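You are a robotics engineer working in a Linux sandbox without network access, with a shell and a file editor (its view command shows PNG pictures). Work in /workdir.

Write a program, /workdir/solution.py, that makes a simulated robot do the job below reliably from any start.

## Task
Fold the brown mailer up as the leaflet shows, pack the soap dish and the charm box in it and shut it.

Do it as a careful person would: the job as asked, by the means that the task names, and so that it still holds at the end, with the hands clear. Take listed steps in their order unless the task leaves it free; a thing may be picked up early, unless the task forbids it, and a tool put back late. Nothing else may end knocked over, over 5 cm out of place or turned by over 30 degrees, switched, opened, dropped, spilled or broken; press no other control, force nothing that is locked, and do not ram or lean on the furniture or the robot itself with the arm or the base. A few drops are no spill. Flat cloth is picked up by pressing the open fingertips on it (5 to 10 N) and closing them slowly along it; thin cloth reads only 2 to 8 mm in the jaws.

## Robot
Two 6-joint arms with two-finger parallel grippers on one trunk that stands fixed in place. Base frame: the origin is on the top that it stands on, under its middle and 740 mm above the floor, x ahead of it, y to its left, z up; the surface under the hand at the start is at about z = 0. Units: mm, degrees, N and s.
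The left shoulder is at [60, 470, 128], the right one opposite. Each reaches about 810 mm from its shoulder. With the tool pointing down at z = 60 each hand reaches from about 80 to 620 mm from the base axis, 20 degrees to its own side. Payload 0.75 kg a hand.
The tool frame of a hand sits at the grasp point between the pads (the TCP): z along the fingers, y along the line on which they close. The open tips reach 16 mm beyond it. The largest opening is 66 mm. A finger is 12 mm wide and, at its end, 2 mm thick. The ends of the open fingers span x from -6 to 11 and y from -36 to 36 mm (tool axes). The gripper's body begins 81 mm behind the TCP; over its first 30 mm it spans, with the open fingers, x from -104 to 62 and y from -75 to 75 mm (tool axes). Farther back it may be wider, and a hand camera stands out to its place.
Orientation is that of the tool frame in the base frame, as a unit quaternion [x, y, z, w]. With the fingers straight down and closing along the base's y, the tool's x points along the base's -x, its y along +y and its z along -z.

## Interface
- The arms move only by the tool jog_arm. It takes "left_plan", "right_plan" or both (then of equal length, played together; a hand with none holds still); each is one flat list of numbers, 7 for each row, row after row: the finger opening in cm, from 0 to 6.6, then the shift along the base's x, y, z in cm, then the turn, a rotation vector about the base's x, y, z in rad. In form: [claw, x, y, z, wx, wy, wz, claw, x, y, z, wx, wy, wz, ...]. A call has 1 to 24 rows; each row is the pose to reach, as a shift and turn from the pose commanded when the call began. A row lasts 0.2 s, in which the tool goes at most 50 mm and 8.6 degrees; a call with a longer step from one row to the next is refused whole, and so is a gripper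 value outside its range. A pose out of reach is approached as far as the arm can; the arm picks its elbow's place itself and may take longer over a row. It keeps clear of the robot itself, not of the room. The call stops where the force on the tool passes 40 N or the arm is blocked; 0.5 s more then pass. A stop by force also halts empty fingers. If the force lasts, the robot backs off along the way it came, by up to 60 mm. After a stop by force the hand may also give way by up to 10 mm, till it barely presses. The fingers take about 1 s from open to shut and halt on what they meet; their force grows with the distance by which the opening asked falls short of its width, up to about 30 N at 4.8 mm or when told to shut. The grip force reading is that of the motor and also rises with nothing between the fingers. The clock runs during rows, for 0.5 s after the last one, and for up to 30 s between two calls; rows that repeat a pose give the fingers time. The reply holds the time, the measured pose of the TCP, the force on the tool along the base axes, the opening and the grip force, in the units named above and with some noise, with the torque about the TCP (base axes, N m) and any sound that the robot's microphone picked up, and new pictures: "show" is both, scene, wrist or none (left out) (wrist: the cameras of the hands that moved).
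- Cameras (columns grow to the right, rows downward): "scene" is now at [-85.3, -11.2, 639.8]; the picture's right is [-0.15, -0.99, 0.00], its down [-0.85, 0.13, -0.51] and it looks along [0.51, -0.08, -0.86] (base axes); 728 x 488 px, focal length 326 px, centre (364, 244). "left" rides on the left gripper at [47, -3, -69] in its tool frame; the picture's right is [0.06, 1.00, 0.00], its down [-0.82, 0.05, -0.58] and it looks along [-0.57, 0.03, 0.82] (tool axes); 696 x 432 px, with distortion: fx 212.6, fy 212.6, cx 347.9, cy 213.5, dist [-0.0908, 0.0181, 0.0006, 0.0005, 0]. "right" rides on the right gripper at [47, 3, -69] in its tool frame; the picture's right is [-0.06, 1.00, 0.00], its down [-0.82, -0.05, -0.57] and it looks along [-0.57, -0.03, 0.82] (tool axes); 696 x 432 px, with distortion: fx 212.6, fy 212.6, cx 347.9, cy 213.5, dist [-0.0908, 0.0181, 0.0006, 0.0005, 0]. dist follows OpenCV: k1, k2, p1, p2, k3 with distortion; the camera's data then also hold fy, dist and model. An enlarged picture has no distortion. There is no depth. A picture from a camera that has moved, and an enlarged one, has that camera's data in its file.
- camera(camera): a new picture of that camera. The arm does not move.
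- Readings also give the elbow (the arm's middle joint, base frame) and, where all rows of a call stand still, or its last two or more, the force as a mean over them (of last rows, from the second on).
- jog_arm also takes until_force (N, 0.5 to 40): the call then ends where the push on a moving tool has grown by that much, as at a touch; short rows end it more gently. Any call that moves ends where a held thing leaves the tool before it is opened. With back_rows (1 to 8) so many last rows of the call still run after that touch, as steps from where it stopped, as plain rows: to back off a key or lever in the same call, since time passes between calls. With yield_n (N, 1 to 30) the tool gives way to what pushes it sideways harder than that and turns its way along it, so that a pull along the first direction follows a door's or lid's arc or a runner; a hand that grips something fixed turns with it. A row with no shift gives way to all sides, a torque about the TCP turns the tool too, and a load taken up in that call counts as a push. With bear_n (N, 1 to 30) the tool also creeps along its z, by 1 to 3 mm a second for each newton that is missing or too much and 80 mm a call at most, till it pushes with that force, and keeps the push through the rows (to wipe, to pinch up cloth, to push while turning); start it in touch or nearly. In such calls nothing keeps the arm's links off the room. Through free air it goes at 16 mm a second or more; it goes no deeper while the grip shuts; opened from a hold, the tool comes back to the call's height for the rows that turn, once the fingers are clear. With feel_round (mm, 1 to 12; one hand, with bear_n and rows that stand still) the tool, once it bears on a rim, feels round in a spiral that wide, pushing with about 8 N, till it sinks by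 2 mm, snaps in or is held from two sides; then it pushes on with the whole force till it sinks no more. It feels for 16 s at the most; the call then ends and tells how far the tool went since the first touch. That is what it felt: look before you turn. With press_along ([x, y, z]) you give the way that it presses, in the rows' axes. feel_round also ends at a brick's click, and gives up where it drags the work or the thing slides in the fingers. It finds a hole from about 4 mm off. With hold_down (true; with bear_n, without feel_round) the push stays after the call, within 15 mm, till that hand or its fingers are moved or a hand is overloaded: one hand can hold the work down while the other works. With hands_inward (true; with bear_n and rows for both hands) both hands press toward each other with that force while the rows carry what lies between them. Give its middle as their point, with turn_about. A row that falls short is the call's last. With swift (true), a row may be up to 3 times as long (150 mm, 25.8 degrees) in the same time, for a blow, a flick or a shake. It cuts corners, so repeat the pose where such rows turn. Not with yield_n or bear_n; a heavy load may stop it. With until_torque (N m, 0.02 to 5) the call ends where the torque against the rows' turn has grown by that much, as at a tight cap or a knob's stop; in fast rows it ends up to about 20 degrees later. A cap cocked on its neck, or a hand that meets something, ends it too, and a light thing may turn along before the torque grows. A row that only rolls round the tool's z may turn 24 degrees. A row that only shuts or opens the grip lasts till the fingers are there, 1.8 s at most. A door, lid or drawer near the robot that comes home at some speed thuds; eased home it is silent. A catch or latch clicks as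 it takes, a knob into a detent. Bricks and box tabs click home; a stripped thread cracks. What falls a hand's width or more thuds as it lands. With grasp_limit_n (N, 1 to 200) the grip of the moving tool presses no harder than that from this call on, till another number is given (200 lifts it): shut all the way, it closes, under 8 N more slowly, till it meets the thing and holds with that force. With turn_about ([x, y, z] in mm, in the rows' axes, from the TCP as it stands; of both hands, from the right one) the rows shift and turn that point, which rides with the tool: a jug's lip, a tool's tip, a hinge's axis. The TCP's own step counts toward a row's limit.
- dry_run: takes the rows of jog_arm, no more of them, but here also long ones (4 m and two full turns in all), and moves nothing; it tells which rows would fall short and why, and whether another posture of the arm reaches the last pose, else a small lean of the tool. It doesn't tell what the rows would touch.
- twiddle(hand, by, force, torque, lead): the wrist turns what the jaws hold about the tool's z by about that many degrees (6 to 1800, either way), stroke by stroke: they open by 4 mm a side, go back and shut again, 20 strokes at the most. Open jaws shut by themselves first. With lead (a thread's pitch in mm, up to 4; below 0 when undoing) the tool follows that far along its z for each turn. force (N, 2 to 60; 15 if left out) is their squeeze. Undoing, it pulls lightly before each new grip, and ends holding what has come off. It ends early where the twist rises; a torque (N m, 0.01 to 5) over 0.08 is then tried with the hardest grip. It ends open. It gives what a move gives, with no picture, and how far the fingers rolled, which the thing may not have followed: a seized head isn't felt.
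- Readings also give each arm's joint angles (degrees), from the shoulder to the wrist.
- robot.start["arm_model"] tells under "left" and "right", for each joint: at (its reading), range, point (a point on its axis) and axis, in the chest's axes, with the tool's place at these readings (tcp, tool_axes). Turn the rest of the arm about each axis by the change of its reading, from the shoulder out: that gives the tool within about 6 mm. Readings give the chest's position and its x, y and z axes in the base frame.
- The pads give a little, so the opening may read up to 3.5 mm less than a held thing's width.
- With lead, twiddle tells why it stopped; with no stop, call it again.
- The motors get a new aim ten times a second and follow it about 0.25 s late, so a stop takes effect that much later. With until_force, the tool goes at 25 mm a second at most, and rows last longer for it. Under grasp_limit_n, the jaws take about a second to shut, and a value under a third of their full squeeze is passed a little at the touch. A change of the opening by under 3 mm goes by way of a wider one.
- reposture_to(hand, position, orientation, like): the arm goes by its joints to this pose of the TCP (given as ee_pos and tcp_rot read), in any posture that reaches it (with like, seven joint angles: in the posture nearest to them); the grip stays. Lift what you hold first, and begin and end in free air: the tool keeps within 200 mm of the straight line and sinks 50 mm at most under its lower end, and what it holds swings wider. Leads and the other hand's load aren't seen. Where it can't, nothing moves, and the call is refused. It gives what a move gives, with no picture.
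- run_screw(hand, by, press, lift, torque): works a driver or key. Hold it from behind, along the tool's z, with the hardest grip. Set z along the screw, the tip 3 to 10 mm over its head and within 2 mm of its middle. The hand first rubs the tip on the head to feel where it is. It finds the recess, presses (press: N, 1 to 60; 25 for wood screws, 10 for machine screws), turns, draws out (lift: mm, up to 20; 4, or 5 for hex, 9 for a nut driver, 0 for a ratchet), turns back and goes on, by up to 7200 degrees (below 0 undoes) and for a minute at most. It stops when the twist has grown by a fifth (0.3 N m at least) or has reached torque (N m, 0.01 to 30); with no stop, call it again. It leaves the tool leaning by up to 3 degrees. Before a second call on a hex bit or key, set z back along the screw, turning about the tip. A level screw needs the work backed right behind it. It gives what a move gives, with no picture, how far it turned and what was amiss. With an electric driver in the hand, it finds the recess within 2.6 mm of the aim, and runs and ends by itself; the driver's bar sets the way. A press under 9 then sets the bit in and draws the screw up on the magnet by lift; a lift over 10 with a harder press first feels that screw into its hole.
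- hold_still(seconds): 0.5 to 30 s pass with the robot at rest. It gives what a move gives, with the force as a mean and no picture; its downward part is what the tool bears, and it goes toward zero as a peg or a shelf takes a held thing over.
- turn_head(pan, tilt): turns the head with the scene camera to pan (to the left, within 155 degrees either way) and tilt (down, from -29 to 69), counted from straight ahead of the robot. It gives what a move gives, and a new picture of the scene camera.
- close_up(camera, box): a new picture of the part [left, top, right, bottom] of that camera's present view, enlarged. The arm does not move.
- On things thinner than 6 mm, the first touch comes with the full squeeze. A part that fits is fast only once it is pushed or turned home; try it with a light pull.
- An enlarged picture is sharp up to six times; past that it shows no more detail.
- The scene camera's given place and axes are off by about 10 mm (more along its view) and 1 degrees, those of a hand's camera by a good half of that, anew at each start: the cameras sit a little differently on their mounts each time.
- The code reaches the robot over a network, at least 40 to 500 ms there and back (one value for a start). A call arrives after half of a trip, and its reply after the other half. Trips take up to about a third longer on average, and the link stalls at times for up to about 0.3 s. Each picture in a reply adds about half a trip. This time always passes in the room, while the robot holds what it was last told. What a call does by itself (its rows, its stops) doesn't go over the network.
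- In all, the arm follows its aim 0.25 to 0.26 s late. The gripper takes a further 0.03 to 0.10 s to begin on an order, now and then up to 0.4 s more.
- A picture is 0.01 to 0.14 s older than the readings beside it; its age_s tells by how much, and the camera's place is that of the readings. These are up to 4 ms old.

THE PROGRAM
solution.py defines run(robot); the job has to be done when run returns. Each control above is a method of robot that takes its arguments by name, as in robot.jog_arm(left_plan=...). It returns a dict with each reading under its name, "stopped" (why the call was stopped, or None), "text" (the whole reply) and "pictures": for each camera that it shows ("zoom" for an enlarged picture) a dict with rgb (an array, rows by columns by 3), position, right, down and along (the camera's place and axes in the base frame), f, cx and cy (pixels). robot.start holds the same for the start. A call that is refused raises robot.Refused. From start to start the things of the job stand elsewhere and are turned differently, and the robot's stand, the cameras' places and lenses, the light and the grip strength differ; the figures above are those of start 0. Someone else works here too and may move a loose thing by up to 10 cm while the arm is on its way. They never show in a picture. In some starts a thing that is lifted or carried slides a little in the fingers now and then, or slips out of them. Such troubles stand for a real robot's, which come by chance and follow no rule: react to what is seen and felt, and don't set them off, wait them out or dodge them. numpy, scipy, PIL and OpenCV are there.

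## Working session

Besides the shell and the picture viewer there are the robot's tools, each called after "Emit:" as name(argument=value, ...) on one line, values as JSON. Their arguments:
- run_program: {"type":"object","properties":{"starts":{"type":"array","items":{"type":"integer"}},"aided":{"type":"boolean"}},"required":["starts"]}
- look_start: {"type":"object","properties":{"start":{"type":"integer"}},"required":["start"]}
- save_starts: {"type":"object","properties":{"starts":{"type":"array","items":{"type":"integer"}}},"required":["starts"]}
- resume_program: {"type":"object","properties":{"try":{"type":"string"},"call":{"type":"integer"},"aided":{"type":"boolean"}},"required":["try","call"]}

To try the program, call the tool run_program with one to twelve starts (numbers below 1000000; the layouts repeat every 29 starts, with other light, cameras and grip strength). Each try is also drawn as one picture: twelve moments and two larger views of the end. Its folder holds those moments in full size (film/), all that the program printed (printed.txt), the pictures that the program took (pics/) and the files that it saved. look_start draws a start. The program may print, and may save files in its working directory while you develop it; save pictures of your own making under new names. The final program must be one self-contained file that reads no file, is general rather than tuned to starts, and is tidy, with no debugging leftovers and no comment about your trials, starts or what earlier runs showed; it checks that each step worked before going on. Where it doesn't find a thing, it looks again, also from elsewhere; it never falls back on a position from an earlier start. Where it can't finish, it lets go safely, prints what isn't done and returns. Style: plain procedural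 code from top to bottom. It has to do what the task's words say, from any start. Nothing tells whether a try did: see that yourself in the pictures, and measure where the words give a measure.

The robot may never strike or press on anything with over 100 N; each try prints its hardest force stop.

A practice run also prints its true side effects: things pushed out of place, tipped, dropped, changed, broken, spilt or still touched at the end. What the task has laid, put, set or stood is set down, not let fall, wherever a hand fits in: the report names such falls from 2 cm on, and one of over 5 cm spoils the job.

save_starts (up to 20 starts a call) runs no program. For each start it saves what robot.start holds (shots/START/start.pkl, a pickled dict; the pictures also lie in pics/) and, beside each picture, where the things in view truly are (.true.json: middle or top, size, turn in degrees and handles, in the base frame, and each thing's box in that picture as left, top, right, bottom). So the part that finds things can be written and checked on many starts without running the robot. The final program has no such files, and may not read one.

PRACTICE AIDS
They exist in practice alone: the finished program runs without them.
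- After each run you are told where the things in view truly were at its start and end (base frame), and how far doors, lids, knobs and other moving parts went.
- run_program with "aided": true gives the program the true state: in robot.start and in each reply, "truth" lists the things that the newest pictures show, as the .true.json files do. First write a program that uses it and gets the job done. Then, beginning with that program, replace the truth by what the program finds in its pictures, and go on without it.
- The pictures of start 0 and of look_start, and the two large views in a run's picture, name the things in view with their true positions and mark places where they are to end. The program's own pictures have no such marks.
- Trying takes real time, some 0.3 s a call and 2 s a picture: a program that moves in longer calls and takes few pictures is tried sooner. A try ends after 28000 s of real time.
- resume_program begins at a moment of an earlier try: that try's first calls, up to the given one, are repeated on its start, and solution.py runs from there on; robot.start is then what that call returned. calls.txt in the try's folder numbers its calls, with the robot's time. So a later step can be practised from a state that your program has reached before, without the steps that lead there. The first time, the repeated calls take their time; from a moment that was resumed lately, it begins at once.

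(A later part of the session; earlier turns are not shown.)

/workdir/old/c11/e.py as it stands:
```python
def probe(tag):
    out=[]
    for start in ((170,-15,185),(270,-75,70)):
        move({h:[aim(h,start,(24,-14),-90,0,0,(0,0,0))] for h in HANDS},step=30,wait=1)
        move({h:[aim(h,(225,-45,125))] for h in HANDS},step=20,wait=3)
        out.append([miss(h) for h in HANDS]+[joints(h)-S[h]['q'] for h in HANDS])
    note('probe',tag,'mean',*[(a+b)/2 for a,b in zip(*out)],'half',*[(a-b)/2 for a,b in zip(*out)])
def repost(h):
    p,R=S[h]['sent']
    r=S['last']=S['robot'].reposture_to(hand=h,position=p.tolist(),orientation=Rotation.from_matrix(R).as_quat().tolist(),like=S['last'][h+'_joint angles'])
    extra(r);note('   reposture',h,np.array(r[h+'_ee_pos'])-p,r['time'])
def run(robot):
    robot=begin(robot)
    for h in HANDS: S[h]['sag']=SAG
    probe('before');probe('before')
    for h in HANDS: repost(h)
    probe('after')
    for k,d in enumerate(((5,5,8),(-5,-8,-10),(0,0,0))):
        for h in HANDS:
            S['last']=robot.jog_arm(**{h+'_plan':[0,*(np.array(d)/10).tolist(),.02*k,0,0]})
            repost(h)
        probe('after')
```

```bash
cd /workdir && cat d_pack.py d_shut.py d_zmain.py dev.py mk.py
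```

```text
# ---------------------------------------------------------------- moving the two things

def over(place, z, roll, grip, push=0.):
    """An aim in the base frame. roll: the way that the tool's -x points, and that the hand leans."""
    return dict(at=np.r_[place[:2], z], roll=roll, swing=np.cross(UP, np.r_[20 * polar(roll), 0.]), grip=grip, finger=0,
                push=-push * UP, shut=0)


def hand_for(place):
    return 'left' if place[1] > 0 else 'right'


def bearing(place):
    """Direction and distance of a place from the nearer shoulder."""
    x, y = place[:2] - SHOULDER[hand_for(place)][:2]
    return np.degrees(np.arctan2(y, x)), np.hypot(x, y)


def find_ware(name):
    """Look for a thing on the table: with the scene camera, turning the head if need be, and with the hands' cameras."""
    for pan in (0, 30, -30):
        for camera in ('scene',) + HANDS:
            if camera == 'scene' and pan:
                S['robot'].turn_head(pan=pan, tilt=66)
            place = ware_in(name, *look(camera))
            if camera == 'scene' and pan:
                S['robot'].turn_head(pan=0, tilt=66)
            if place is not None:
                return place
        beside((300, 60 + 2 * pan, 200), (0, 0), 66)
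    raise Trouble(f'the {name} was not found')


def hover(name, place):
    """Bring the nearer hand over a thing. Gives its place as the hand's camera sees it, or None."""
    hand = hand_for(place)
    for _ in range(4):
        way = bearing(place)[0] / 2
        move({hand: [over(place[:2] + 20 * polar(way), 75, way, 66)]}, step=40, wait=1)
        seen = ware_in(name, *look(hand))
        note('   seen', name, seen, place)
        if seen is None or np.hypot(*(seen - place)[:2]) < 15:
            return seen
        place = seen


def drag(name, place, goal):
    """Slide a thing over the table with the shut fingers."""
    hand, place = hand_for(place), hover(name, place)
    if place is not None:
        z, first, last = TOPS[name], bearing(place)[0] / 2, bearing(goal)[0] / 2
        move({hand: [over(place, 45, first, 0), over(place, z + 12, first, 0)]}, step=15)
        move({hand: [over(place, z, first, 0, 4)]}, step=5)
        st('drag')
        move({hand: [over(goal, z, last, 0, 4)]}, step=12)
        move({hand: [over(goal, z + 8, last, 0), over(goal, 90, last, 0)]}, step=20)


def in_the_way(name, place, poses):
    """Whether a thing lies near the flat blank at any of these poses."""
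    points = np.c_[np.mgrid[-1:2, -1:2].reshape(2, -1).T * WARES[name] / 2, np.zeros(9)] @ turn(z=place[2]).T
    return min(off_outline(to_mailer(points + [*place[:2], 0.], pose)[:, :2]).min() for pose in poses) < 38


def make_room(*goals):
    """Slide the two things aside where they lie on the blank's way to these poses."""
    poses = np.vstack([np.linspace(a, b, 9)[1:] for a, b in zip((pose_now(), *goals), goals)])[1:]
    for name in WARES:
        for _ in range(3):
            place = find_ware(name)
            if not in_the_way(name, place, poses):
                break
            way = np.sign(place[1])
            drag(name, place, np.array([250., way * (350 + max(way * goal[1] for goal in goals))]))
            stand_clear()


def pick(name, place):
    """Grip a thing across its width and lift it. False if it is not in the hand."""
    hand, (way, distance) = hand_for(place), bearing(place)
    if distance - 75 * abs(polar(place[2] - way)[1]) < 100 or distance < 150:
        drag(name, place, place[:2] + (215 - distance) * polar(way))
        return False
    place = hover(name, place)
    if place is None:
        return False
    roll = way / 2 + (place[2] - way / 2 + 90) % 180 - 90
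    u, y, _ = to_mailer(np.r_[place[:2] + 120 * polar(roll), 0.], pose_now())
    if abs(u) < 175 and abs(y - 15) < 115:
        drag(name, place, np.array([250., 340 * np.sign(place[1])]))
        return False
    move({hand: [over(place, 60, roll, 66), over(place, 30, roll, 66)]}, step=20)
    settle(hand)
    move({hand: [over(place, 1, roll, 66, 2)]}, step=8, wait=1)
    note('   down', miss(hand))
    if miss(hand)[2] < 8:
        move({hand: [dict(at=S[hand]['aim']['at'] + (miss(hand)[2] + 2) * UP, push=np.zeros(3))]})
        move({hand: [dict(grip=WARES[name][1], shut=1)]}, wait=4)
    move({hand: [dict(at=np.r_[place[:2], 20], push=np.zeros(3))]}, step=12)
    note('   width', S['last'][hand + '_width'])
    return holding(hand, name)


def holding(hand, name):
    return abs(S['last'][hand + '_width'] - WARES[name][1] + 2) < 6


def put_in(hand, name, half):
    """Carry a thing over the side wall and set it down, tilted a little so that the fingers clear the walls.

    half: -1 for the half of the mailer that is far from this hand, +1 for the near one."""
    u = half * (61 - WARES[name][1] / 2)
    go(hand, dict(at=(215, -25, 40), lean=(-12 * half, -20), mount=-90), step=25)
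    if holding(hand, name):
        go(hand, dict(at=(185, -20, 95)), dict(at=(u - 15 * half, -8, 92)), step=25)
    if not holding(hand, name):
        return
    settle(hand)
    go(hand, dict(at=(u - 8 * half, -2, 55)), dict(at=(u - 3 * half, 5, 28)), step=12)
    settle(hand, within=2)
    go(hand, dict(at=(u, 6, 10)), step=5, wait=1)
    st('set')
    go(hand, dict(grip=WARES[name][1] + 9, shut=0), wait=3)
    go(hand, dict(at=(u - 16 * half, -18, 85)), step=15)


def wares_inside(hand):
    """Where the things lie in the mailer, in its own frame."""
    go(hand, dict(at=(25, -30, 120), lean=(12, -20), mount=-90, grip=0, shut=0), wait=1)
    picture, view = look(hand)
    places = {name: ware_in(name, picture, view, 3.) for name in WARES}
    places = {name: np.r_[to_mailer(np.r_[place[:2], 0.], pose_now())[:2], (place[2] - S['yaw']) % 180 - 90]
              for name, place in places.items() if place is not None}
    note('   inside', places)
    return {name: place for name, place in places.items() if abs(place[0]) < 75 and abs(place[1]) < 50}


def pack_ware(name, inside):
    fetch()
    place = find_ware(name)
    hand = hand_for(place)
    if pick(name, place):
        put_in(hand, name, 1 if any(there[0] * side(hand) < 0 for there in inside.values()) else -1)
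        inside.update(wares_inside(hand))
    else:
        move({hand: [dict(grip=66., shut=0), dict(at=S[hand]['aim']['at'] + 50 * UP)]})


def pack():
    inside = {}
    for name in WARES:
        for _ in range(7):
            attempt(pack_ware, name, inside)
            locate()
            mark('packed')
            if name in inside:
                break
        else:
            raise Trouble(f'the {name} could not be put into the mailer')
# ---------------------------------------------------------------- shutting the lid

def hold_box(hand):
    """Press the shut fingers on the top of a side wall."""
    for u in (86.5, 89, 84):
        go(hand, dict(at=(u + 25, -45, 110), lean=(36, -15), mount=-90, grip=0, finger=0), dict(at=(u, -38, 72)), step=40)
        settle(hand)
        go(hand, dict(at=(u, -38, 61), push=(0, 0, -3)), dict(push=(0, 0, -12)), step=4)
        st('holding', 1)
        if fingertip(hand)[2] > 56:
            return
        go(hand, dict(push=(0, 0, 0)), dict(at=(u + 10, -38, 85)))


def tuck_aim(angle, along, u, back=0):
    """The aim of a hand that holds the upright lid or its tuck, with the tuck bent forward by this angle."""
    tuck = flap_at((0, 0), (0, -1), (-1, 0), 53.)
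    return dict(at=np.array([u, 61. + back, 170.]) + along * ray(tuck, 90 - angle), axes=posture(tuck, 90 - angle, -25), finger=0)


def take_lid(hand, along, u):
    """Grip the upright lid from above, that far over the tuck's crease."""
    go(hand, dict(at=(200, 0, 240), lean=(25, 0), mount=0, grip=64, finger=0), tuck_aim(0, 75, u + 40, 12), step=40)
    settle(hand, within=3)
    go(hand, tuck_aim(0, 35, u + 20, 12), dict(**tuck_aim(0, along, u), grip=32), step=15)
    settle(hand)
    close_on_card(hand)


def fold_wing(hand):
    """Push a wing round with the fingertips while the other hand holds the lid."""
    def behind(angle, gap=4):
        u, y = 38 * polar(angle) + gap * polar(angle - 90)
        return 76.4 + u, 60 - y, 122
    helper = other(hand)
    fetch(1.6)
    take_lid(helper, -14, -5)
    go(helper, dict(push=(0, 0, -4)))
    go(hand, dict(at=(200, 60, 150), lean=(25, 5), mount=-90, grip=0, finger=0), dict(at=(170, 100, 135)), dict(at=(114, 100, 122)), step=40)
    settle(hand)
    go(hand, *[dict(at=behind(angle), lean=lean) for angle, lean in ((-15, (25, 5)), (30, (28, 0)), (60, (30, -10)), (90, (30, -20)),
                                                                     (120, (24, -28)))], step=10)
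    move({hand: [aim(hand, behind(154), (16, -30), push=(-.6, 1.25, 0))], helper: [aim(helper, push=(0, -1.1, -4))]}, step=8)
    dwell(7)
    st('dwelt', 1)
    move({hand: [aim(hand, behind(120), (24, -28), push=(0, 0, 0))], helper: [aim(helper, push=(0, 0, -4))]}, step=15)
    go(hand, dict(at=behind(85, 8), lean=(30, -20)), dict(at=(140, -10, 130)), step=15)
    go(helper, dict(push=(0, 0, 0), grip=36), tuck_aim(0, 75, 35), dict(at=(200, 0, 240)), step=30)
    st('wing', 1)


def crease_tuck(hand):
    take_lid(hand, 28, 10)
    for angle, back in (30, 0), (60, 5), (84, 18):
        go(hand, tuck_aim(angle, 28, 10, back), step=10)
        st(angle, 1)
    dwell(5)
    go(hand, tuck_aim(55, 28, 10), dict(grip=30), tuck_aim(55, 75, 35), step=15)
    S['angles']['tuck'] = 54.
    st('tuck', 1)


def on_lid(lid, back):
    """A point of the lid's outer face, that far back from the tuck's crease."""
    return np.r_[10., (57.5, 61.) + (109 - back) * polar(90 + lid) + 1.5 * polar(lid)]


def on_tuck(lid, tuck, along, gap=0):
    """A point of the tuck's outer face, with the lid's and the tuck's creases at these angles."""
    return np.r_[10., (57.5, 61.) + 109 * polar(90 + lid) + along * polar(90 + lid + tuck) + (1.5 + gap) * polar(lid + tuck)]


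def leaning(angle):
    """The axes of a hand over the lid that leans forward by this angle."""
    return tuck_aim(angle, 0, 0)['axes']


def bend_tuck(hand):
    """Bend the tuck under with the front finger, and pinch it and the lid between both."""
    for back in 0, 5, -5:
        go(hand, dict(at=(30, 40, 250), axes=leaning(0), grip=58, finger=-1), dict(at=on_tuck(-5 - back, 53, 33, 20)))
        settle(hand)
        for lid, tuck in (-4 - back, 58), (-back, 78), (4 - back, 97), (7, 110), (9, 118):
            go(hand, dict(at=on_tuck(lid, tuck, 34), push=(0, 0, -tuck / 50)), step=6)
            st((lid, tuck), 1)
        if fingertip(hand)[2] < 163:
            mark('bent')
            go(hand, dict(grip=33), wait=2)
            st('pinched')
            return
        go(hand, dict(at=(10, 20, 215), push=(0, 0, 0)), step=15)
    raise Hitch('the tuck could not be bent')


def lead_tuck(hand):
    """Swing the pinched lid down, near enough to its hinge for the tuck to pass behind the front wall."""
    deeper, steps = 2., ((16, 20), (25, 23), (37, 27), (48, 30), (58, 30), (68, 30))
    for first in 0, 2, 2:
        for lid, far in steps[first:]:
            front, back = on_tuck(lid, 117, 34), on_lid(lid, far)
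            _, y, z = back - front
            go(hand, dict(at=front - deeper * np.r_[0, polar(108 + lid)], axes=leaning(np.degrees(np.arctan2(z, y))), grip=33,
                          push=(0, 0, 0)), step=8)
            reach = np.linalg.norm(fingertip(hand)[1:] - (57.5, 61.))
            st((lid, int(deeper), int(reach)), 1)
            if 20 < lid < 50:
                deeper = np.clip(deeper + .8 * (reach - 106), 0, 14)
        if fingertip(hand)[2] < 79 and reach < 112:
            return
        deeper += 4
    raise Hitch('the tuck would not go behind the front wall')


def tuck_in(hand):
    bend_tuck(hand)
    lead_tuck(hand)
    mark('entered')
    unhold(other(hand), (90, 0, 50))
    for lid, lean, grip in (68, 25, 50), (72, 8, 62), (80, 5, 62), (88, 5, 62):
        go(hand, dict(at=on_lid(lid, 30), axes=leaning(lean), grip=grip, finger=1), step=6)
        st(lid)


def press_lid(hand):
    go(hand, dict(at=on_lid(91, 30), push=(0, 0, -8)), wait=3)
    st('pressed')
    if fingertip(hand)[2] > 65.5:
        raise Hitch('the lid would not go down')
    dwell(8)
    go(hand, dict(push=(0, 0, 0)), dict(at=(10, -22, 150)), step=10)
    st('off', 1)


def shut_lid():
    hold_box('left')
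    crease_tuck('right')
    mark('creased')
    tuck_in('right')
    press_lid('right')
    go('right', dict(at=(200, -30, 170)))


def shut_mailer():
    for hand in HANDS:
        fold('fold a wing of the lid in', {('wing', side(hand)): 85}, 18, fold_wing, hand)
    shut_lid()
    locate({'lid': 90, 'tuck': 90})
    if S['angles']['lid'] < 86:
        raise Trouble('the lid would not stay shut')
# ---------------------------------------------------------------- the job

def run(robot):
    robot = begin(robot)
    prepare(robot)
    try:
        survey()
        mark('surveyed')
        fold_mailer()
        pack()
        shut_mailer()
        print('The mailer is folded, packed and shut.')
    except (Trouble, Hitch) as trouble:
        st('trouble', 2)
        let_go()
        print(f'The job is not done: {trouble}.')
    st('end', 2)
import pickle,time
LOG=open('log.txt','w',buffering=1)
def note(*a): print(*a,file=LOG)
np.set_printoptions(precision=1,suppress=True,linewidth=200)
PICS=2
class Wrap:
    def __init__(s,robot,n): s.r=robot;s.start=robot.start;s.Refused=robot.Refused;s.n=n;s.states={}
    def __getattr__(s,k):
        def f(**kw):
            s.n+=1
            return getattr(s.r,k)(**kw)
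        return f
def mark(tag=''):
    w=S['robot'];w.states[w.n]=pickle.dumps({a:({x:y for x,y in b.items() if x!='pictures'} if a=='last' else b) for a,b in S.items() if a not in('robot','sights')})
    pickle.dump(w.states,open('states.pkl','wb'));note('MARK',w.n,tag,'t',S['last']['time'],time.strftime('%H:%M:%S'))
def begin(robot):
    w=Wrap(robot,RESUME[0] if RESUME else 0)
    if RESUME: S.update(pickle.loads(RESUME[1]));S['robot']=w;[S[h]['aim'].setdefault('shut',0) for h in HANDS]
    return w
def extra(r):
    note('   |',' | '.join(l for l in r['text'].split('\n') if not l.startswith(('left_','right_','time','chest','head','truth','left j','right j','stops so')))[:400])
def A(r=None):
    r=r or S['robot'].camera(camera='scene');r={'truth':r.get('truth') or []};o={t['name'][13:]:t['now'] for t in r.get('truth',[]) if 'now' in t}
    for t in r.get('truth',[]):
        if t['name']=='brown mailer lid': o['Z']=t['centre'][2]
    m=[(*map(int,t['centre']),t['yaw'],t['tilt']) for t in r.get('truth',[]) if t['name']=='brown mailer']
    return ' '.join(''.join(w[0] for w in k.split())+('g' if 'wing' in k else '')+'=%.0f'%v for k,v in sorted(o.items()) if abs(v)>1.5)+' '+str(m)
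def st(tag='',look=0):
    note(' ',S['robot'].n,tag,*[f"{h[0]}{fingertip(h)} F{force(h).round().astype(int)}w{S['last'][h+'_width']:.0f}" for h in HANDS if fingertip(h)[0]<185 or fingertip(h)[2]<90],A(None if look>=PICS else S['last']))
def err(h): return side_axes(h).T@miss(h)
def show_q(h,**k): print('   q',h,joints_for(h,{**S[h]['aim'],**aim(h,**k)}))
def zoom(P=(0,0,30),w=200):
    c=S['robot'].camera(camera='scene')['pictures']['scene'];u,v=project(c,view_of(c),S['centre']+turn(z=S['yaw'])@P)[0]
    return S['robot'].close_up(camera='scene',box=[int(u-w/2),int(v-w*.4),int(u+w/2),int(v+w*.4)])
_command=command
WARN={}
def command(hand,aim):
    q0=S[hand]['q'];r=_command(hand,aim);q=S[hand]['q'];w=[]
    if q[4]<11: w.append('singular')
    if not(-102<q[1]<68 and 6<q[2]<174 and abs(q[3])<165 and q[4]<123 and abs(q[5])<168): w.append('limit')
    if abs(q-q0).max()>25: w.append('jump')
    if w:
        key=(hand,tuple(w),tuple(np.round(aim['at']/40)))
        if key not in WARN: WARN[key]=1;note('   WARN',hand,w,q.round(0),'at',side_axes(hand).T@(aim['at']-S['centre']))
    return r
def report(pose,angles,hoped,bare):
    note('   loc',pose,pose-pose_now(),np.round(100*np.array(bare)).astype(int),' '.join(f"{''.join(map(str,k))}={angles[k]:.0f}" for k in {'front':0,'back':0,**(hoped or {})}),'|',A(S['last']))
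    n=S['robot'].n
    pickle.dump(dict(sights=[{k:(np.uint8(v) if k in('card','valid') else v) for k,v in s.items() if isinstance(k,str)} for s in S['sights']],pose=pose_now(),angles=S['angles'],hoped=hoped or {},fit=(pose,angles),truth=A(S['last'])),open(f'loc{n}.pkl','wb'))
# python3 mk.py            : dev build of the whole job
# python3 mk.py RUN CALL   : dev build resuming, with run() from e.py
# python3 mk.py final      : tidy build
import sys,pickle,glob,re
src=''.join(open(f).read().rstrip('\n')+'\n\n\n' for f in sorted(glob.glob('[a-d]_*.py')))
if sys.argv[1:]==['final']:
    src=''.join(l for l in src.splitlines(True) if not re.match(r'\s*(st|mark|note|extra|report)\(|\s*robot = begin',l))
    open('solution.py','w').write(src.rstrip('\n')+'\n')
elif sys.argv[1:]:
    d=glob.glob('runs/%03d_start%s'%(int(sys.argv[1].split(':')[0]),(sys.argv[1]+':*').split(':')[1]))[0];n=int(sys.argv[2]);res=(n,pickle.load(open(d+'/states.pkl','rb'))[n])
    open('solution.py','w').write(f'RESUME={res!r}\n'+src+open('dev.py').read()+'\n'+open('e.py').read())
else: open('solution.py','w').write('RESUME=None\n'+src+open('dev.py').read())
```

```bash
cd /workdir && cat b_vision.py c_track.py c_wares.py
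```

```text
# ---------------------------------------------------------------- pictures

CARD = 3.
EAR = [(85., 60.), (133., 60.), (137.6, 64.5), (137.6, 98.3), (112.5, 111.8), (87., 113.6)]
SIDE = [(85., 58.2), (148.3, 58.2), (149.3, 53.8), (211.5, 50.4), (211.5, 40.5), (214.6, 38.5), (214.6, 20.8),
        (211.5, 18.8)]
LID = [(85., 116.), (78., 116.), (78., 118.7), (86., 119.8), (93.5, 123.5), (102., 130.3), (110., 139.), (119., 151.5),
       (127., 164.8), (127., 201.), (78., 218.), (78., 224.5), (72.5, 227.), (72.5, 257.5), (70., 267.5),
       (62.5, 275.), (52.5, 277.5), (0., 277.5)]
HALF = ([(0., -105.), (6., -106.5), (9.5, -110.), (11., -116.), (85., -116.)] + [(x, -y) for x, y in EAR[::-1] + SIDE]
        + SIDE[::-1] + EAR + LID)
SLOT = np.array([(79.5, 17.9), (84.3, 17.9), (84.3, 41.5), (79.5, 41.5)])


def outline_lines():
    """Points along the flat blank's edges, and the outward normal at each."""
    shapes = [np.array(HALF + [(-x, y) for x, y in HALF[-2:0:-1]])]
    shapes += [(SLOT * [a, b])[::-a * b] for a in (1, -1) for b in (1, -1)]
    points, normals = [], []
    for shape in shapes:
        for a, b in zip(shape, np.roll(shape, -1, 0)):
            count = int(np.linalg.norm(b - a) * 2) + 1
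            points += list(np.linspace(a, b, 2 * count + 1)[1::2])
            normals += [np.array([b[1] - a[1], a[0] - b[0]]) / np.linalg.norm(b - a)] * count
    return cKDTree(points), np.array(normals)


OUTLINE, NORMALS = outline_lines()
NEAREST = OUTLINE.query(np.mgrid[-400:400, -400:400].transpose(1, 2, 0))[1]


def off_outline(points):
    """Signed distance of points in the mailer's frame from the flat blank's outline; negative inside."""
    cell = np.clip(np.rint(points).astype(int) + 400, 0, 799)
    k = NEAREST[cell[..., 0], cell[..., 1]]
    gap = points - OUTLINE.data[k]
    across, whole = np.sum(gap * NORMALS[k], -1), np.linalg.norm(gap, axis=-1)
    return np.where(whole > abs(across) + 1.5, np.sign(across) * whole, across)


def view_of(picture):
    """Place and axes (right, down, along) that a picture's camera is said to have."""
    axes = np.array([picture['right'], picture['down'], picture['along']], float).T
    return np.array(picture['position'], float), Rotation.from_matrix(axes).as_matrix()


def lens(picture):
    K = np.array([[picture['f'], 0, picture['cx']], [0, picture.get('fy', picture['f']), picture['cy']], [0, 0, 1.]])
    return K, np.array(picture.get('dist', np.zeros(5)), float)


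def rays(picture, pixels):
    """Directions, in the camera's axes, in which pixels look."""
    flat = cv2.undistortPoints(np.array(pixels, float).reshape(-1, 1, 2), *lens(picture)).reshape(-1, 2)
    return np.c_[flat, np.ones(len(flat))]


def project(picture, view, points):
    local = (np.reshape(points, (-1, 3)) - view[0]) @ view[1]
    local[:, 2] = np.maximum(local[:, 2], 1.)
    return cv2.projectPoints(local, np.zeros(3), np.zeros(3), *lens(picture))[0].reshape(-1, 2)


def on_level(view, directions, z):
    """Where rays meet the level plane at height z."""
    d = directions @ view[1].T
    return view[0] + d * ((z - view[0][2]) / np.minimum(d[:, 2], -.02))[:, None]


def grey_gains(rgb):
    """Gains that turn the table, the coolest of the large light areas, into a middle grey."""
    light = cv2.blur(rgb, (5, 5)).reshape(-1, 3).astype(float)
    light = light[light.min(1) > .65 * np.percentile(light.min(1), 90)]
    order = np.argsort(light[:, 0] / light[:, 2])
    return np.float32(165 / np.median(light[order[len(order) // 10:len(order) * 2 // 5]], 0))


def card_mask(rgb):
    """Pixels of the colour of brown card."""
    r, g, b = np.moveaxis(cv2.GaussianBlur(rgb.astype(np.float32), (0, 0), .8), 2, 0)
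    return (r - b > .19 * r) & (r > 70) & (g - b > .35 * (r - b)) & (g - b < .85 * (r - b))


def card_edges(rgb):
    """Points on the edges of brown card, to a part of a pixel, but none along the robot's dark parts."""
    warm = cv2.GaussianBlur(rgb[..., 0].astype(np.float32) - rgb[..., 2], (0, 0), .9)
    gx, gy = cv2.Scharr(warm, cv2.CV_32F, 1, 0) / 32, cv2.Scharr(warm, cv2.CV_32F, 0, 1) / 32
    size = np.hypot(gx, gy)
    dark = cv2.morphologyEx(np.uint8(rgb.max(2) < 80), cv2.MORPH_OPEN, np.ones((7, 7)))
    v, u = np.nonzero((size > 5) & (cv2.dilate(dark, np.ones((9, 9))) == 0))
    at, inward = np.c_[u, v], np.c_[gx[v, u], gy[v, u]] / size[v, u, None]

    def sample(image, k):
        return map_coordinates(image, (at + k * inward).T[::-1], order=1)
    before, peak, after = sample(size, -1), size[v, u], sample(size, 1)
    card = np.float32(card_mask(rgb))
    keep = (peak >= before) & (peak > after) & (sample(card, 2.5) > .9) & (sample(card, -2.5) < .6)
    shift = (after - before) / np.maximum(4 * peak - 2 * before - 2 * after, 1e-6)
    return (at + shift[:, None] * inward)[keep]


def to_mailer(points, pose):
    """Base-frame points in the frame of a mailer that lies at pose (x, y, yaw)."""
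    return (points - [pose[0], pose[1], 0.]) @ turn(z=pose[2])


def nudged(view, change):
    """A camera's view shifted (mm) and turned (degrees) along its own axes."""
    return view[0] + view[1] @ change[:3], view[1] @ turn(*change[3:6])


def outline_misses(directions, view, pose):
    """How far the edge points are seen from the blank's outline, as angles in thousandths."""
    points = on_level(view, directions, CARD)
    reach = np.linalg.norm(points - view[0], axis=1)
    return 1000 * off_outline(to_mailer(points, pose)[:, :2]) / reach * np.sqrt(np.minimum(view[0][2] / reach * 1.5, 1))


def robust_fit(misses, start, spread, scales):
    """Least squares that ignores misses far over the scale, with a prior of this spread about zero."""
    x = np.array(start, float)
    for scale in scales:
        for _ in range(4):
            r = misses(x)
            J = np.array([misses(x + 1e-7 * s * e) - r for s, e in zip(spread, np.eye(len(x)))]).T / 1e-7
            w = 1 / (1 + (r / scale) ** 2) ** 2 / scale ** 2 / 4
            H = (J.T * w) @ J + np.eye(len(x))
            x -= spread * np.linalg.solve(H, (J.T * w) @ r + x / spread)
    return x
# ---------------------------------------------------------------- following the mailer as it is folded

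def mirrored(half):
    return list(half) + [(-x, y) for x, y in half[::-1]]


def panel_table():
    """For each panel of the blank: the panel it hangs on, a point of its hinge, the way out from it, its outline."""
    panels = {'front': ('floor', (0, -56.5), (0, -1), mirrored(HALF[:5] + [(85., -56.5)])),
              'back': ('floor', (0, 56.5), (0, 1), mirrored([(85., 56.5), (85., 116.)])),
              'lid': ('back', (0, 115.6), (0, 1), mirrored([(78., 115.), (78., 224.6)])),
              'tuck': ('lid', (0, 224.6), (0, 1), mirrored([(72.5, 224.)] + LID[13:]))}
    for s in (1, -1):
        inner = [(154., 53.6)] + SIDE[3:]
        for name, parent, hinge, outline in (
                ('wing', 'lid', 76.4, LID[2:11]), ('back ear', 'back', 85., EAR + [(85., 113.6)]),
                ('front ear', 'front', 85., [(x, -y) for x, y in EAR + [(85., 113.6)]]),
                ('outer', 'floor', 88.3, [(87., 58.2), (148., 58.2), (148., -58.2), (87., -58.2)]),
                ('top', ('outer', s), 147.3, [(147., 53.8), (155., 53.8), (155., -53.8), (147., -53.8)]),
                ('inner', ('top', s), 154.2, inner + [(x, -y) for x, y in inner[::-1]])):
            panels[name, s] = parent, (s * hinge, 0), (s, 0), np.array(outline) * [s, 1]
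    return panels


PANELS = panel_table()
FLOOR = np.array(mirrored([(88.3, -56.5), (88.3, 56.5)]))


def faces(angles):
    """Both faces of every panel, as polygons in the mailer's frame, with the creases at these angles."""
    frames, outlines = {'floor': (np.eye(3), 1.6 * UP)}, {'floor': FLOOR}
    for name, (parent, hinge, out, outline) in PANELS.items():
        (R, p), bend, hinge = frames[parent], turn(*angles[name] * np.cross([*out, 0.], UP)), np.array([*hinge, 0.])
        frames[name], outlines[name] = (R @ bend, p + R @ (hinge - bend @ hinge)), np.array(outline)
    return [outlines[name] @ R.T[:2] + p + z * R[:, 2] for name, (R, p) in frames.items() for z in (-1.4, 1.4)]


def sighting(camera):
    """A new picture without its distortion: where it shows card, and how far each pixel can be trusted."""
    picture, view = look(camera)
    K, dist = lens(picture)
    rgb = cv2.GaussianBlur(cv2.undistort(picture['rgb'], K, dist), (0, 0), .5)
    sight = dict(view=view, K=K, card=card_mask(rgb))
    tint = 1 - rgb[..., 2] / (rgb[..., 0] + 1.)
    sure = sight['card'] & (shadow(sight, pose_now(), faces(S['angles']), 1) > .5)
    warm = tint > (.7 * np.median(tint[sure]) if sure.sum() > 300 else .2)
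    card = sight['card'] & warm
    dark = cv2.morphologyEx(np.uint8((rgb.max(2) < 90) & ~card), cv2.MORPH_OPEN, np.ones((3, 3)))
    v, u = np.indices(card.shape)
    fingers = (camera != 'scene') & (abs(u - 355) < 1.6 * (v - 140))
    doubt = cv2.dilate(np.float32(dark * (.3 + .7 * (fingers | warm))), np.ones((5, 5)))
    return {**sight, 'card': np.float32(card), 'valid': 1 - doubt}


def shadow(sight, pose, polygons, shrink):
    """The mailer's silhouette in a picture, made smaller by this factor."""
    height, width = (int(size // shrink) for size in sight['card'].shape)
    place, axes = sight['view']
    local = (np.vstack(polygons) @ turn(z=pose[2]).T + [pose[0], pose[1], 0.] - place) @ axes
    local[:, 2] = np.maximum(local[:, 2], 10.)
    pixels = np.int32(np.rint(16 * (((local / local[:, 2:] @ sight['K'].T)[:, :2] + .5) * 2 / shrink - .5)))
    image, first = np.zeros((2 * height, 2 * width), np.uint8), 0
    for polygon in polygons:
        cv2.fillPoly(image, [pixels[first:first + len(polygon)]], 255, shift=4)
        first += len(polygon)
    return np.float32(cv2.resize(image, (width, height), interpolation=cv2.INTER_AREA)) / 255


def shrunk(sight, key, shrink):
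    if (key, shrink) not in sight:
        height, width = (size // shrink for size in sight[key].shape)
        sight[key, shrink] = cv2.resize(sight[key][:height * shrink, :width * shrink], (width, height),
                                        interpolation=cv2.INTER_AREA)
    return sight[key, shrink]


def differences(sights, pose, polygons, shrink):
    return [(shadow(sight, pose, polygons, shrink) - shrunk(sight, 'card', shrink)) * shrunk(sight, 'valid', shrink)
            for sight in sights]


def mismatch(sights, pose, polygons, shrink):
    """The number of pixels in which the silhouette and the pictures disagree."""
    return sum(abs(d).sum() for d in differences(sights, pose, polygons, shrink)) * shrink ** 2


def fit_mailer(sights, pose, angles, loose):
    """The pose and the crease angles that fit the pictures. loose: how far those creases may be off, in degrees."""
    names, polygons = [name for name in PANELS if angles[name] or name in loose], faces(angles)
    steps = [np.array([x, y, yaw]) for x in range(-120, 121, 20) for y in range(-120, 121, 20)
             for yaw in range(-30, 31, 10)]
    pose = pose + min(steps, key=lambda step: mismatch(sights[:1], pose + step, polygons, 4) + 3 * abs(step).sum())
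    for name in loose:
        if loose[name] > 20:
            angles = min(({**angles, name: angle} for angle in [angles[name], *range(0, 111, 10)]),
                         key=lambda bent: mismatch(sights, pose, faces(bent), 4) + 3 * abs(bent[name] - angles[name]))
    spread = np.array([20., 20., 10.] + [loose.get(name, 3.) for name in names])
    prior = np.r_[pose, [angles[name] for name in names]]

    def misses(x, shrink):
        bent = faces({**angles, **dict(zip(names, x[3:]))})
        return np.concatenate([cv2.GaussianBlur(d, (0, 0), 1.5).ravel() for d in differences(sights, x, bent, shrink)])
    x = prior.copy()
    for shrink in (8, 8, 4, 4, 4, 2, 2, 2, 1, 1):
        r, nudges = misses(x, shrink), shrink * np.r_[1., 1., .5, np.full(len(names), 1.5)]
        J = np.array([(misses(x + d, shrink) - misses(x - d, shrink)) / 2 / d.sum() for d in np.diag(nudges)])
        w = .5 / shrink / (1 + (r / .4) ** 2) ** 2
        x -= np.linalg.solve((J * w) @ J.T + np.diag(spread ** -2), (J * w) @ r + (x - prior) / spread ** 2)
    return x[:3], {**angles, **dict(zip(names, x[3:]))}


def beside(at, lean, grip):
    """Take both hands to like places on their sides of the mailer, or on the robot's sides if the mailer lies askew."""
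    pose = pose_now()
    if abs(wrap(pose[2] - 90)) > 45:
        set_frame((max(pose[0], 170.), pose[1] / 2, 90.))
    paths = {hand: [aim(hand, at, lean, -90, grip, 0, (0, 0, 0), shut=0)] for hand in HANDS}
    set_frame(pose)
    for hand in HANDS:
        S[hand]['bias'] = np.zeros(6)
    move(paths, step=40, wait=1)


def stand_clear(height=125.):
    """Take both hands off to the sides, where their cameras see the mailer."""
    beside((225, -45, height), (24, -14), 0)
    for hand in HANDS:
        if not S[hand]['anchored']:
            anchor(hand)


def uncovered(sight, pose, angles):
    """The share of the mailer's silhouette in which a picture shows no card."""
    area = shadow(sight, pose, faces(angles), 2) * shrunk(sight, 'valid', 2)
    return 1 - (area * shrunk(sight, 'card', 2)).sum() / (area.sum() + 1)


def locate(hoped=None):
    """Look at the mailer and bring its pose and creases up to date. hoped: the angles that a step was to bring about."""
    guesses = [S['angles']] + ([{**S['angles'], **hoped}] if hoped else [])
    loose = {'front': 6, 'back': 6, 'lid': 3, **dict.fromkeys(hoped or (), 30)}
    for height in (125., 180., 230.):
        stand_clear(height)
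        S['sights'] = sights = [sighting(camera) for camera in ('scene',) + HANDS]
        pose, angles = min((fit_mailer(sights, pose_now(), guess, loose) for guess in guesses),
                           key=lambda fit: mismatch(sights, fit[0], faces(fit[1]), 2))
        report(pose, angles, hoped, [uncovered(sight, pose, angles) for sight in sights])
        set_frame(pose)
        if np.mean([uncovered(sight, pose, angles) for sight in sights]) < .35:
            S['angles'].update({name: angles[name] for name in loose})
            return
    raise Trouble('the mailer was lost from sight')
# ---------------------------------------------------------------- finding the two things

WARES = {'soap dish': np.array([90., 56.]), 'charm box': np.array([85., 50.])}
TOPS = {'soap dish': 4., 'charm box': 17.}                 # the height at which a finger meets their middles


def ware_mask(name, rgb):
    """Pixels of the dish's blue, or of the box's pink."""
    r, g, b = np.moveaxis(cv2.GaussianBlur(np.float32(rgb), (0, 0), .7), 2, 0)
    if name == 'soap dish':
        return (b > 1.3 * r + 8) & (g > .95 * r) & (b > 1.2 * g)
    return (r > 1.12 * g + 6) & (b - g > -.25 * (r - g)) & (r > b + 8)


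def ware_in(name, picture, view, z=0.):
    """Middle (x, y) and direction of the length of a thing that lies flat at height z, or None."""
    mask = cv2.morphologyEx(np.uint8(ware_mask(name, picture['rgb'])), cv2.MORPH_CLOSE, np.ones((7, 7)))
    found = []
    for contour in cv2.findContours(mask, cv2.RETR_EXTERNAL, cv2.CHAIN_APPROX_NONE)[0]:
        if len(contour) < 30:
            continue
        points = on_level(view, rays(picture, contour), z + 11)[:, :2]
        middle, size, yaw = cv2.minAreaRect(np.float32(points))
        off = abs(np.sort(size)[::-1] - WARES[name] - 5).max()
        if off < 17 and -150 < middle[0] < 430 and abs(middle[1]) < 580:
            found.append((off, *middle, yaw + 90 * (size[0] < size[1])))
    return np.array(min(found)[1:]) if found else None
```

```bash
cd /workdir && cat c_find.py fake.py lg.sh; cat e.py; grep -h -i "short" runs/09*/log.txt runs/100*/log.txt | cut -c1-400 | head -20
```

```text
# ---------------------------------------------------------------- finding the blank, and the arms' errors

def picture_of(camera):
    """A new picture, with the camera's colour cast taken out."""
    picture = S['robot'].camera(camera=camera)['pictures'][camera]
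    gains = S.setdefault(camera + ' gains', grey_gains(picture['rgb']))
    return {**picture, 'rgb': picture['rgb'] * gains}


def from_above(picture, view, image, z, middle, cells, cell):
    """An image of the picture's size, laid on the level z: rows run along y and columns along x."""
    x, y = np.meshgrid(*[m + (np.arange(cells) - cells // 2) * cell for m in middle])
    points = np.c_[x.ravel(), y.ravel(), np.full(x.size, z)]
    pixels = np.float32(project(picture, view, points))
    local = (points - view[0]) @ view[1]
    pixels[np.hypot(local[:, 0], local[:, 1]) > 2 * local[:, 2]] = -9
    return cv2.remap(image, pixels.reshape(cells, cells, 2), None, cv2.INTER_LINEAR)


def rough_pose(picture, view, middle, reach, yaws):
    """The pose, within reach of middle, at which the blank best covers the brown of a picture."""
    half, cell = 75, 4.
    cells = 2 * (half + int(reach / cell)) + 1
    brown = np.float32(card_mask(picture['rgb']))
    seen = from_above(picture, view, brown - (picture['rgb'].min(2) > 90) * (1 - brown), CARD, middle, cells, cell)
    grid = np.dstack(np.meshgrid(*[(np.arange(2 * half + 1) - half) * cell] * 2))
    best = (-np.inf,)
    for yaw in yaws:
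        off = off_outline(grid @ turn(z=yaw)[:2, :2])
        match = cv2.matchTemplate(seen, np.float32((off < 0) * 2. - (off < 30)), cv2.TM_CCORR)
        row, column = np.unravel_index(match.argmax(), match.shape)
        best = max(best, (match.max(), *(middle + (np.array([column, row]) - len(match) // 2) * cell), yaw))
    return np.array(best[1:])


def edge_rays(picture, view, pose, within):
    """Rays to those edges of card that lie near the blank's outline."""
    directions = rays(picture, card_edges(picture['rgb']))
    near = abs(off_outline(to_mailer(on_level(view, directions, CARD), pose)[:, :2])) < within
    return directions[near][::max(1, near.sum() // 300)]


def blank_in(picture):
    """The flat blank's pose and the scene camera's error, or None."""
    view = view_of(picture)
    rough = rough_pose(picture, view, np.array([170., 0.]), 260, range(-180, 180, 3))
    directions = edge_rays(picture, view, rough, 20)
    if len(directions) < 150:
        return None

    def misses(x):
        return outline_misses(directions, nudged(view, x), rough + x[6:])
    x = robust_fit(misses, np.zeros(9), np.array([8, 8, 14, 1, 1, 1, 30, 30, 10.]), (20, 10, 5, 3, 2))
    return (rough + x[6:], x[:6]) if np.mean(abs(misses(x)) < 4) > .6 else None


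def seat_of(hand):
    """Where the hand's camera is said to sit, in the tool's frame."""
    start = S['robot'].start
    p, R = np.array(start[hand + '_ee_pos']), Rotation.from_quat(start[hand + '_tcp_rot']).as_matrix()
    place, axes = view_of(start['pictures'][hand])
    return R.T @ (place - p), R.T @ axes


def joints_in(hand, picture):
    """Joint angles at which a hand's picture was taken."""
    (place, axes), seat = view_of(picture), S[hand]['seat']
    return inverse(hand, place - axes @ seat[1].T @ seat[0], axes @ seat[1].T)


def hand_view(hand, q, errors):
    (p, R), seat = true_pose(hand, q, errors), nudged(S[hand]['seat'], errors[9:])
    return p + R @ seat[0], R @ seat[1]


def look(camera):
    """A new picture, and where its camera truly is."""
    picture = picture_of(camera)
    if camera == 'scene':
        return picture, nudged(view_of(picture), S['scene error'])
    return picture, hand_view(camera, joints_in(camera, picture), S[camera]['errors'])


def tip_marks(pictures):
    """For both open fingers, the column of the tip's innermost corner and the row of its topmost one."""
    bright = cv2.resize(np.max([p['rgb'].max(2) for p in pictures], 0)[140:230], None, fx=4, fy=4)
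    dark = cv2.morphologyEx(np.uint8(bright < .58 * np.median(bright[:, 1240:1540])), cv2.MORPH_OPEN, np.ones((3, 3)))
    marks = []
    for first, inner in ((920, np.max), (1400, np.min)):
        rows, columns = np.nonzero(dark[:, first:first + 460])
        marks += [(inner(columns) + first - 1.5) / 4, (rows.min() - 1.5) / 4 + 140] if len(rows) else [np.nan] * 2
    return np.array(marks)


def arm_errors(hand, pictures, pose):
    """Fit an arm's errors to its camera's pictures of the flat blank and of its own fingertips."""
    spread = np.array([2., 2, 2, 2, 2, 3, 20, 20, 2, 4, 4, 4, .7, .7, .7])
    corners = np.array([TIP + [x, y, 0.] for y in (-34., 34.) for x in (-4.9, 4.9)])
    marks, views, errors = tip_marks(pictures), [], np.zeros(15)

    def misses(x):
        tips = project(pictures[0], nudged(S[hand]['seat'], x[9:]), corners)[range(4), [0, 1, 0, 1]] - marks
        tips = np.nan_to_num([(tips[0] + tips[2]) / 2, tips[1], tips[3]])
        return np.concatenate([np.repeat(tips, 50)]
                              + [outline_misses(d, hand_view(hand, q, x), pose) for q, d in views])
    for picture in pictures:
        q = joints_in(hand, picture)
        views.append((q, edge_rays(picture, hand_view(hand, q, errors), pose, 15 if views else 60)))
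        errors = robust_fit(misses, errors, spread, (20, 8) if views[1:] else (120, 60, 30, 15, 8))
    errors = robust_fit(misses, errors, spread, (5, 3))
    return errors, np.mean(abs(misses(errors)) < 6)


def set_frame(pose):
    S['centre'], S['yaw'] = np.array([pose[0], pose[1], 0.]), pose[2]


def pose_now():
    return np.array([*S['centre'][:2], S['yaw']])


def find_blank():
    """Find the flat blank with the scene camera, turning the head if need be."""
    for pan, tilt in ((0, 66), (-20, 66), (20, 66), (0, 52)):
        S['robot'].turn_head(pan=pan, tilt=tilt)
        picture = picture_of('scene')
        found = blank_in(picture)
        if found:
            return picture, found[0]
    raise Trouble('the flat mailer was not found')


def survey():
    """Find the blank, and learn from pictures of it how far the arms and cameras are off."""
    set_frame((210., 0., 90.))
    move({hand: [aim(hand, (220, 0, 200), (0, 0), 0, 66, 0)] for hand in HANDS}, step=40)
    for _ in range(3):
        scene, pose = find_blank()
        set_frame((210., np.clip(pose[1], -70, 70), 90.))
        pictures = {hand: [] for hand in HANDS}
        for at, lean, mount in (((200, 0, 190), (0, 0), 0), ((150, 60, 90), (25, 0), -70), ((130, 80, 65), (20, 25), 0),
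                                ((150, 0, 110), (10, 0), 0), ((130, -70, 80), (10, -10), 70),
                                ((115, 0, 60), (40, 0), 0)):
            move({hand: [aim(hand, at, lean, mount)] for hand in HANDS}, step=40, wait=2)
            for hand in HANDS:
                pictures[hand].append(picture_of(hand))
        fits = {hand: arm_errors(hand, pictures[hand], pose) for hand in HANDS}
        note(pose, fits)
        if min(share for _, share in fits.values()) > .75:
            break
        move({hand: [aim(hand, (220, 0, 200), (0, 0), 0)] for hand in HANDS}, step=40)
    else:
        raise Trouble('the hand cameras could not be matched to the mailer')
    shift = np.r_[np.mean([errors[6:8] for errors, _ in fits.values()], 0), 0.]
    for hand in HANDS:
        S[hand]['errors'] = fits[hand][0] - np.r_[np.zeros(6), shift, np.zeros(6)]
        adopt(hand)
    view, error = view_of(scene), blank_in(scene)[1]
    S['scene error'] = error - np.r_[shift @ view[1], 0., 0., 0.]
    set_frame(pose - shift)


def prepare(robot):
    S.update(robot=robot, last=robot.start, clicks=0, angles=dict.fromkeys(PANELS, 0.))
    for hand in HANDS:
        S[hand] = dict(errors=np.zeros(15), seat=seat_of(hand), bias=np.zeros(6))
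        adopt(hand)
        resync(hand)
        anchor(hand)


def table_edge():
    """How far ahead the table reaches."""
    picture, view = look('scene')
    level = from_above(picture, view, picture['rgb'].max(2), 0., (350., 0.), 151, 3.)
    light = np.percentile(level, 70, axis=0)
    drop = light[:-4] - np.maximum(light[4:], np.roll(light, -14)[:-4])
    k = np.argmax(np.convolve(drop[:-12], [1, 1, 1], 'same'))
    return 350. + 3 * (k + 2 - 75) if drop[k] > 25 and light[k + 4] < 135 else np.inf
# offline check of a whole dev build (joint limits, crashes): python3 fake.py [layout]
import sys,pickle,json,glob
N=int(sys.argv[1]) if sys.argv[1:] else 16
src=open('solution.py').read();exec(compile(src,'solution.py','exec'))
T=json.load(open(glob.glob(f'shots/{N}/pics/*scene.true.json')[0]));T={x['name']:np.array([*x['centre'][:2],x['yaw']],float) for x in (T if isinstance(T,list) else T['things']) if 'centre' in x and 'yaw' in x}
import traceback
PTS=np.array([(x,y,z) for z in (-81,-111) for x,y in ((-104,20),(-104,-20),(25,75),(25,-75),(-25,75),(-25,-75),(75,25),(75,-25))]+[(0,36,16),(0,-36,16)]+[(x,y,-200) for x in(-45,45) for y in(-45,45)],float)
NEAR={}
def clear(h,p,R):
    P=p+PTS@R.T;f=[x.name for x in traceback.extract_stack() if x.filename=='solution.py' and x.name not in('go','move','send','attempt','fold')]
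    d={'post':(np.hypot(P[:,0]-10+.19*P[:,2],P[:,1])-25).min()}
    if N in(0,6): d['leaflet']=((400-P[:,0])*.81+P[:,2]*.59).min()
    for k,v in d.items(): NEAR[k,f[-1],f[-2]]=min(v,NEAR.get((k,f[-1],f[-2]),999))
class Fake:
    Refused=Exception
    def __init__(s): s.start=pickle.load(open(f'shots/{N}/start.pkl','rb'));s.t=0
    def jog_arm(s,**k):
        r=dict(S['last']);r['stopped']=None;r['text']='click click';r['time']=r['time']+len(k['left_plan'])/35+.8
        for h in HANDS:
            rows=np.reshape(k[h+'_plan'],(-1,7));assert len(rows)<=24 and 0<=rows[:,0].min() and rows[:,0].max()<=6.6,rows[:,0]
            d=np.diff(np.vstack([np.zeros(7),rows]),axis=0)
            Rs=Rotation.from_rotvec(np.vstack([np.zeros(3),rows[:,4:]]));an=np.degrees((Rs[1:]*Rs[:-1].inv()).magnitude()).max()
            if np.linalg.norm(d[:,1:4],axis=1).max()>4.8 or an>8.3: note('LONG',h,np.linalg.norm(d[:,1:4],axis=1).max(),an)
            for row in rows: clear(h,S[h]['sent'][0]+row[1:4]*10,Rotation.from_rotvec(row[4:]).as_matrix()@S[h]['sent'][1])
            row=rows[-1];p0,R0=S[h]['sent'];p=p0+row[1:4]*10;R=Rotation.from_rotvec(row[4:]).as_matrix()@R0
            q=inverse(h,p,R);q=q+sag(h,q)-STICK*S[h]['way'];p,R,_=forward(h,q)
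            r[h+'_ee_pos']=p;r[h+'_tcp_rot']=Rotation.from_matrix(R).as_quat();r[h+'_width']=max(2,S[h]['aim']['grip'])
        return r
    def reposture_to(s,**k): return S['last']
    def camera(s,**k): return {}
    def turn_head(s,**k): return {}
def note(*a):print(*a)
def st(*a,**k):pass
def mark(*a,**k):print('mark',a,round(S['last']['time']),end='; ')
def A(*a):return ''
def settle(*a,**k):pass
def dwell(t):S['last']['time']+=t
def fingertip(h):return side_axes(h).T@(S[h]['aim']['at']-S['centre'])
def locate(hoped=None): stand_clear();S['angles'].update(hoped or {})
def look(c):return None,None
def ware_in(n,*a):return T[n].copy()
def survey():
    set_frame((210.,0,90));move({h:[aim(h,(115,0,60),(40,0),0,66,0)] for h in HANDS});set_frame(T['brown mailer'])
def table_edge(): return {7:318.,0:np.inf,6:np.inf}.get(N,370.)
_drag=drag
def drag(n,p,g):_drag(n,p,g);T[n][:2]=g[:2]
_put=put_in
def put_in(h,n,half):_put(h,n,half);T[n]=np.r_[S['centre'][:2]+[0,36*half*(1 if h=='left' else -1)],0.]
print=(lambda f:lambda *a,**k:None if a and str(a[0]).startswith(('   seen','   down','   width','   inside')) else f(*a,**k))(print)
run(Fake());print('time',S['last']['time'])
print({k:round(v) for k,v in NEAR.items() if v<40})
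#!/bin/bash
# lg.sh RUN START from to  : compact log
sed -n "/${3:-.}/,/${4:-NEVER}/p" runs/$(printf %03d $1)_start$2/log.txt | sed -E 's/ +/ /g; s/\[ /[/g; s/ \]/]/g; s/locate (\[[^]]*\] \[[^]]*\]).*\| true/loc \1/; s/ [0-9]{2}:[0-9:]+$//; s/(l|r)(fe|be|ow)=(-13|90|89) //g' | cut -c1-${W:-190}
def ang():
    r=S['robot'].camera(camera='scene')
    return [t['now'] for n in ('left outer wall','left wall top','left inner wall') for t in r['truth'] if t['name']=='brown mailer '+n]
def run(robot):
    robot=begin(robot)
    hand='right'
    def squeeze(grip, z, down=0):
        go(hand, dict(at=(90.5, -6, z), lean=(-8, -14), finger=-1, grip=grip, push=(0, 0, -down)), step=3, wait=1)
        note(grip,z,fingertip(hand),force(hand).round(),S['last'][hand+'_width'],S['last'][hand+'_finger_force'],ang(),S['clicks'])
    for grip in (24,17,9,6,3,12): squeeze(grip,21)
    squeeze(12,13,5)
    for grip in (17,7,12): squeeze(grip,17)
    squeeze(12,9,5)
   | left hand out of reach, approached as far as the arm can: row 24 (row 24: the arm would meet the robot's body; short by 14.0 mm and 0.0 degrees)
   | left hand out of reach, approached as far as the arm can: row 1 (row 1: the arm would meet the robot's body; short by 12.0 mm and 1.0 degrees)
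   | left hand out of reach, approached as far as the arm can: row 7 (row 7: the arm would meet the robot's body; short by 9.0 mm and 1.0 degrees)
   | left hand out of reach, approached as far as the arm can: row 7 (row 7: the arm would meet the robot's body; short by 4.0 mm and 0.0 degrees)
   | left hand out of reach, approached as far as the arm can: row 7 (row 7: the arm would meet the robot's body; short by 6.0 mm and 1.0 degrees)
   | right hand out of reach, approached as far as the arm can: row 4 (row 4: joint 5 at its end (1 is at the shoulder); short by 24.0 mm and 0.0 degrees) | the right forearm leant on something, up to 8 N
   | right hand out of reach, approached as far as the arm can: row 1 (row 1: joint 5 at its end (1 is at the shoulder); short by 7.0 mm and 0.0 degrees)
```

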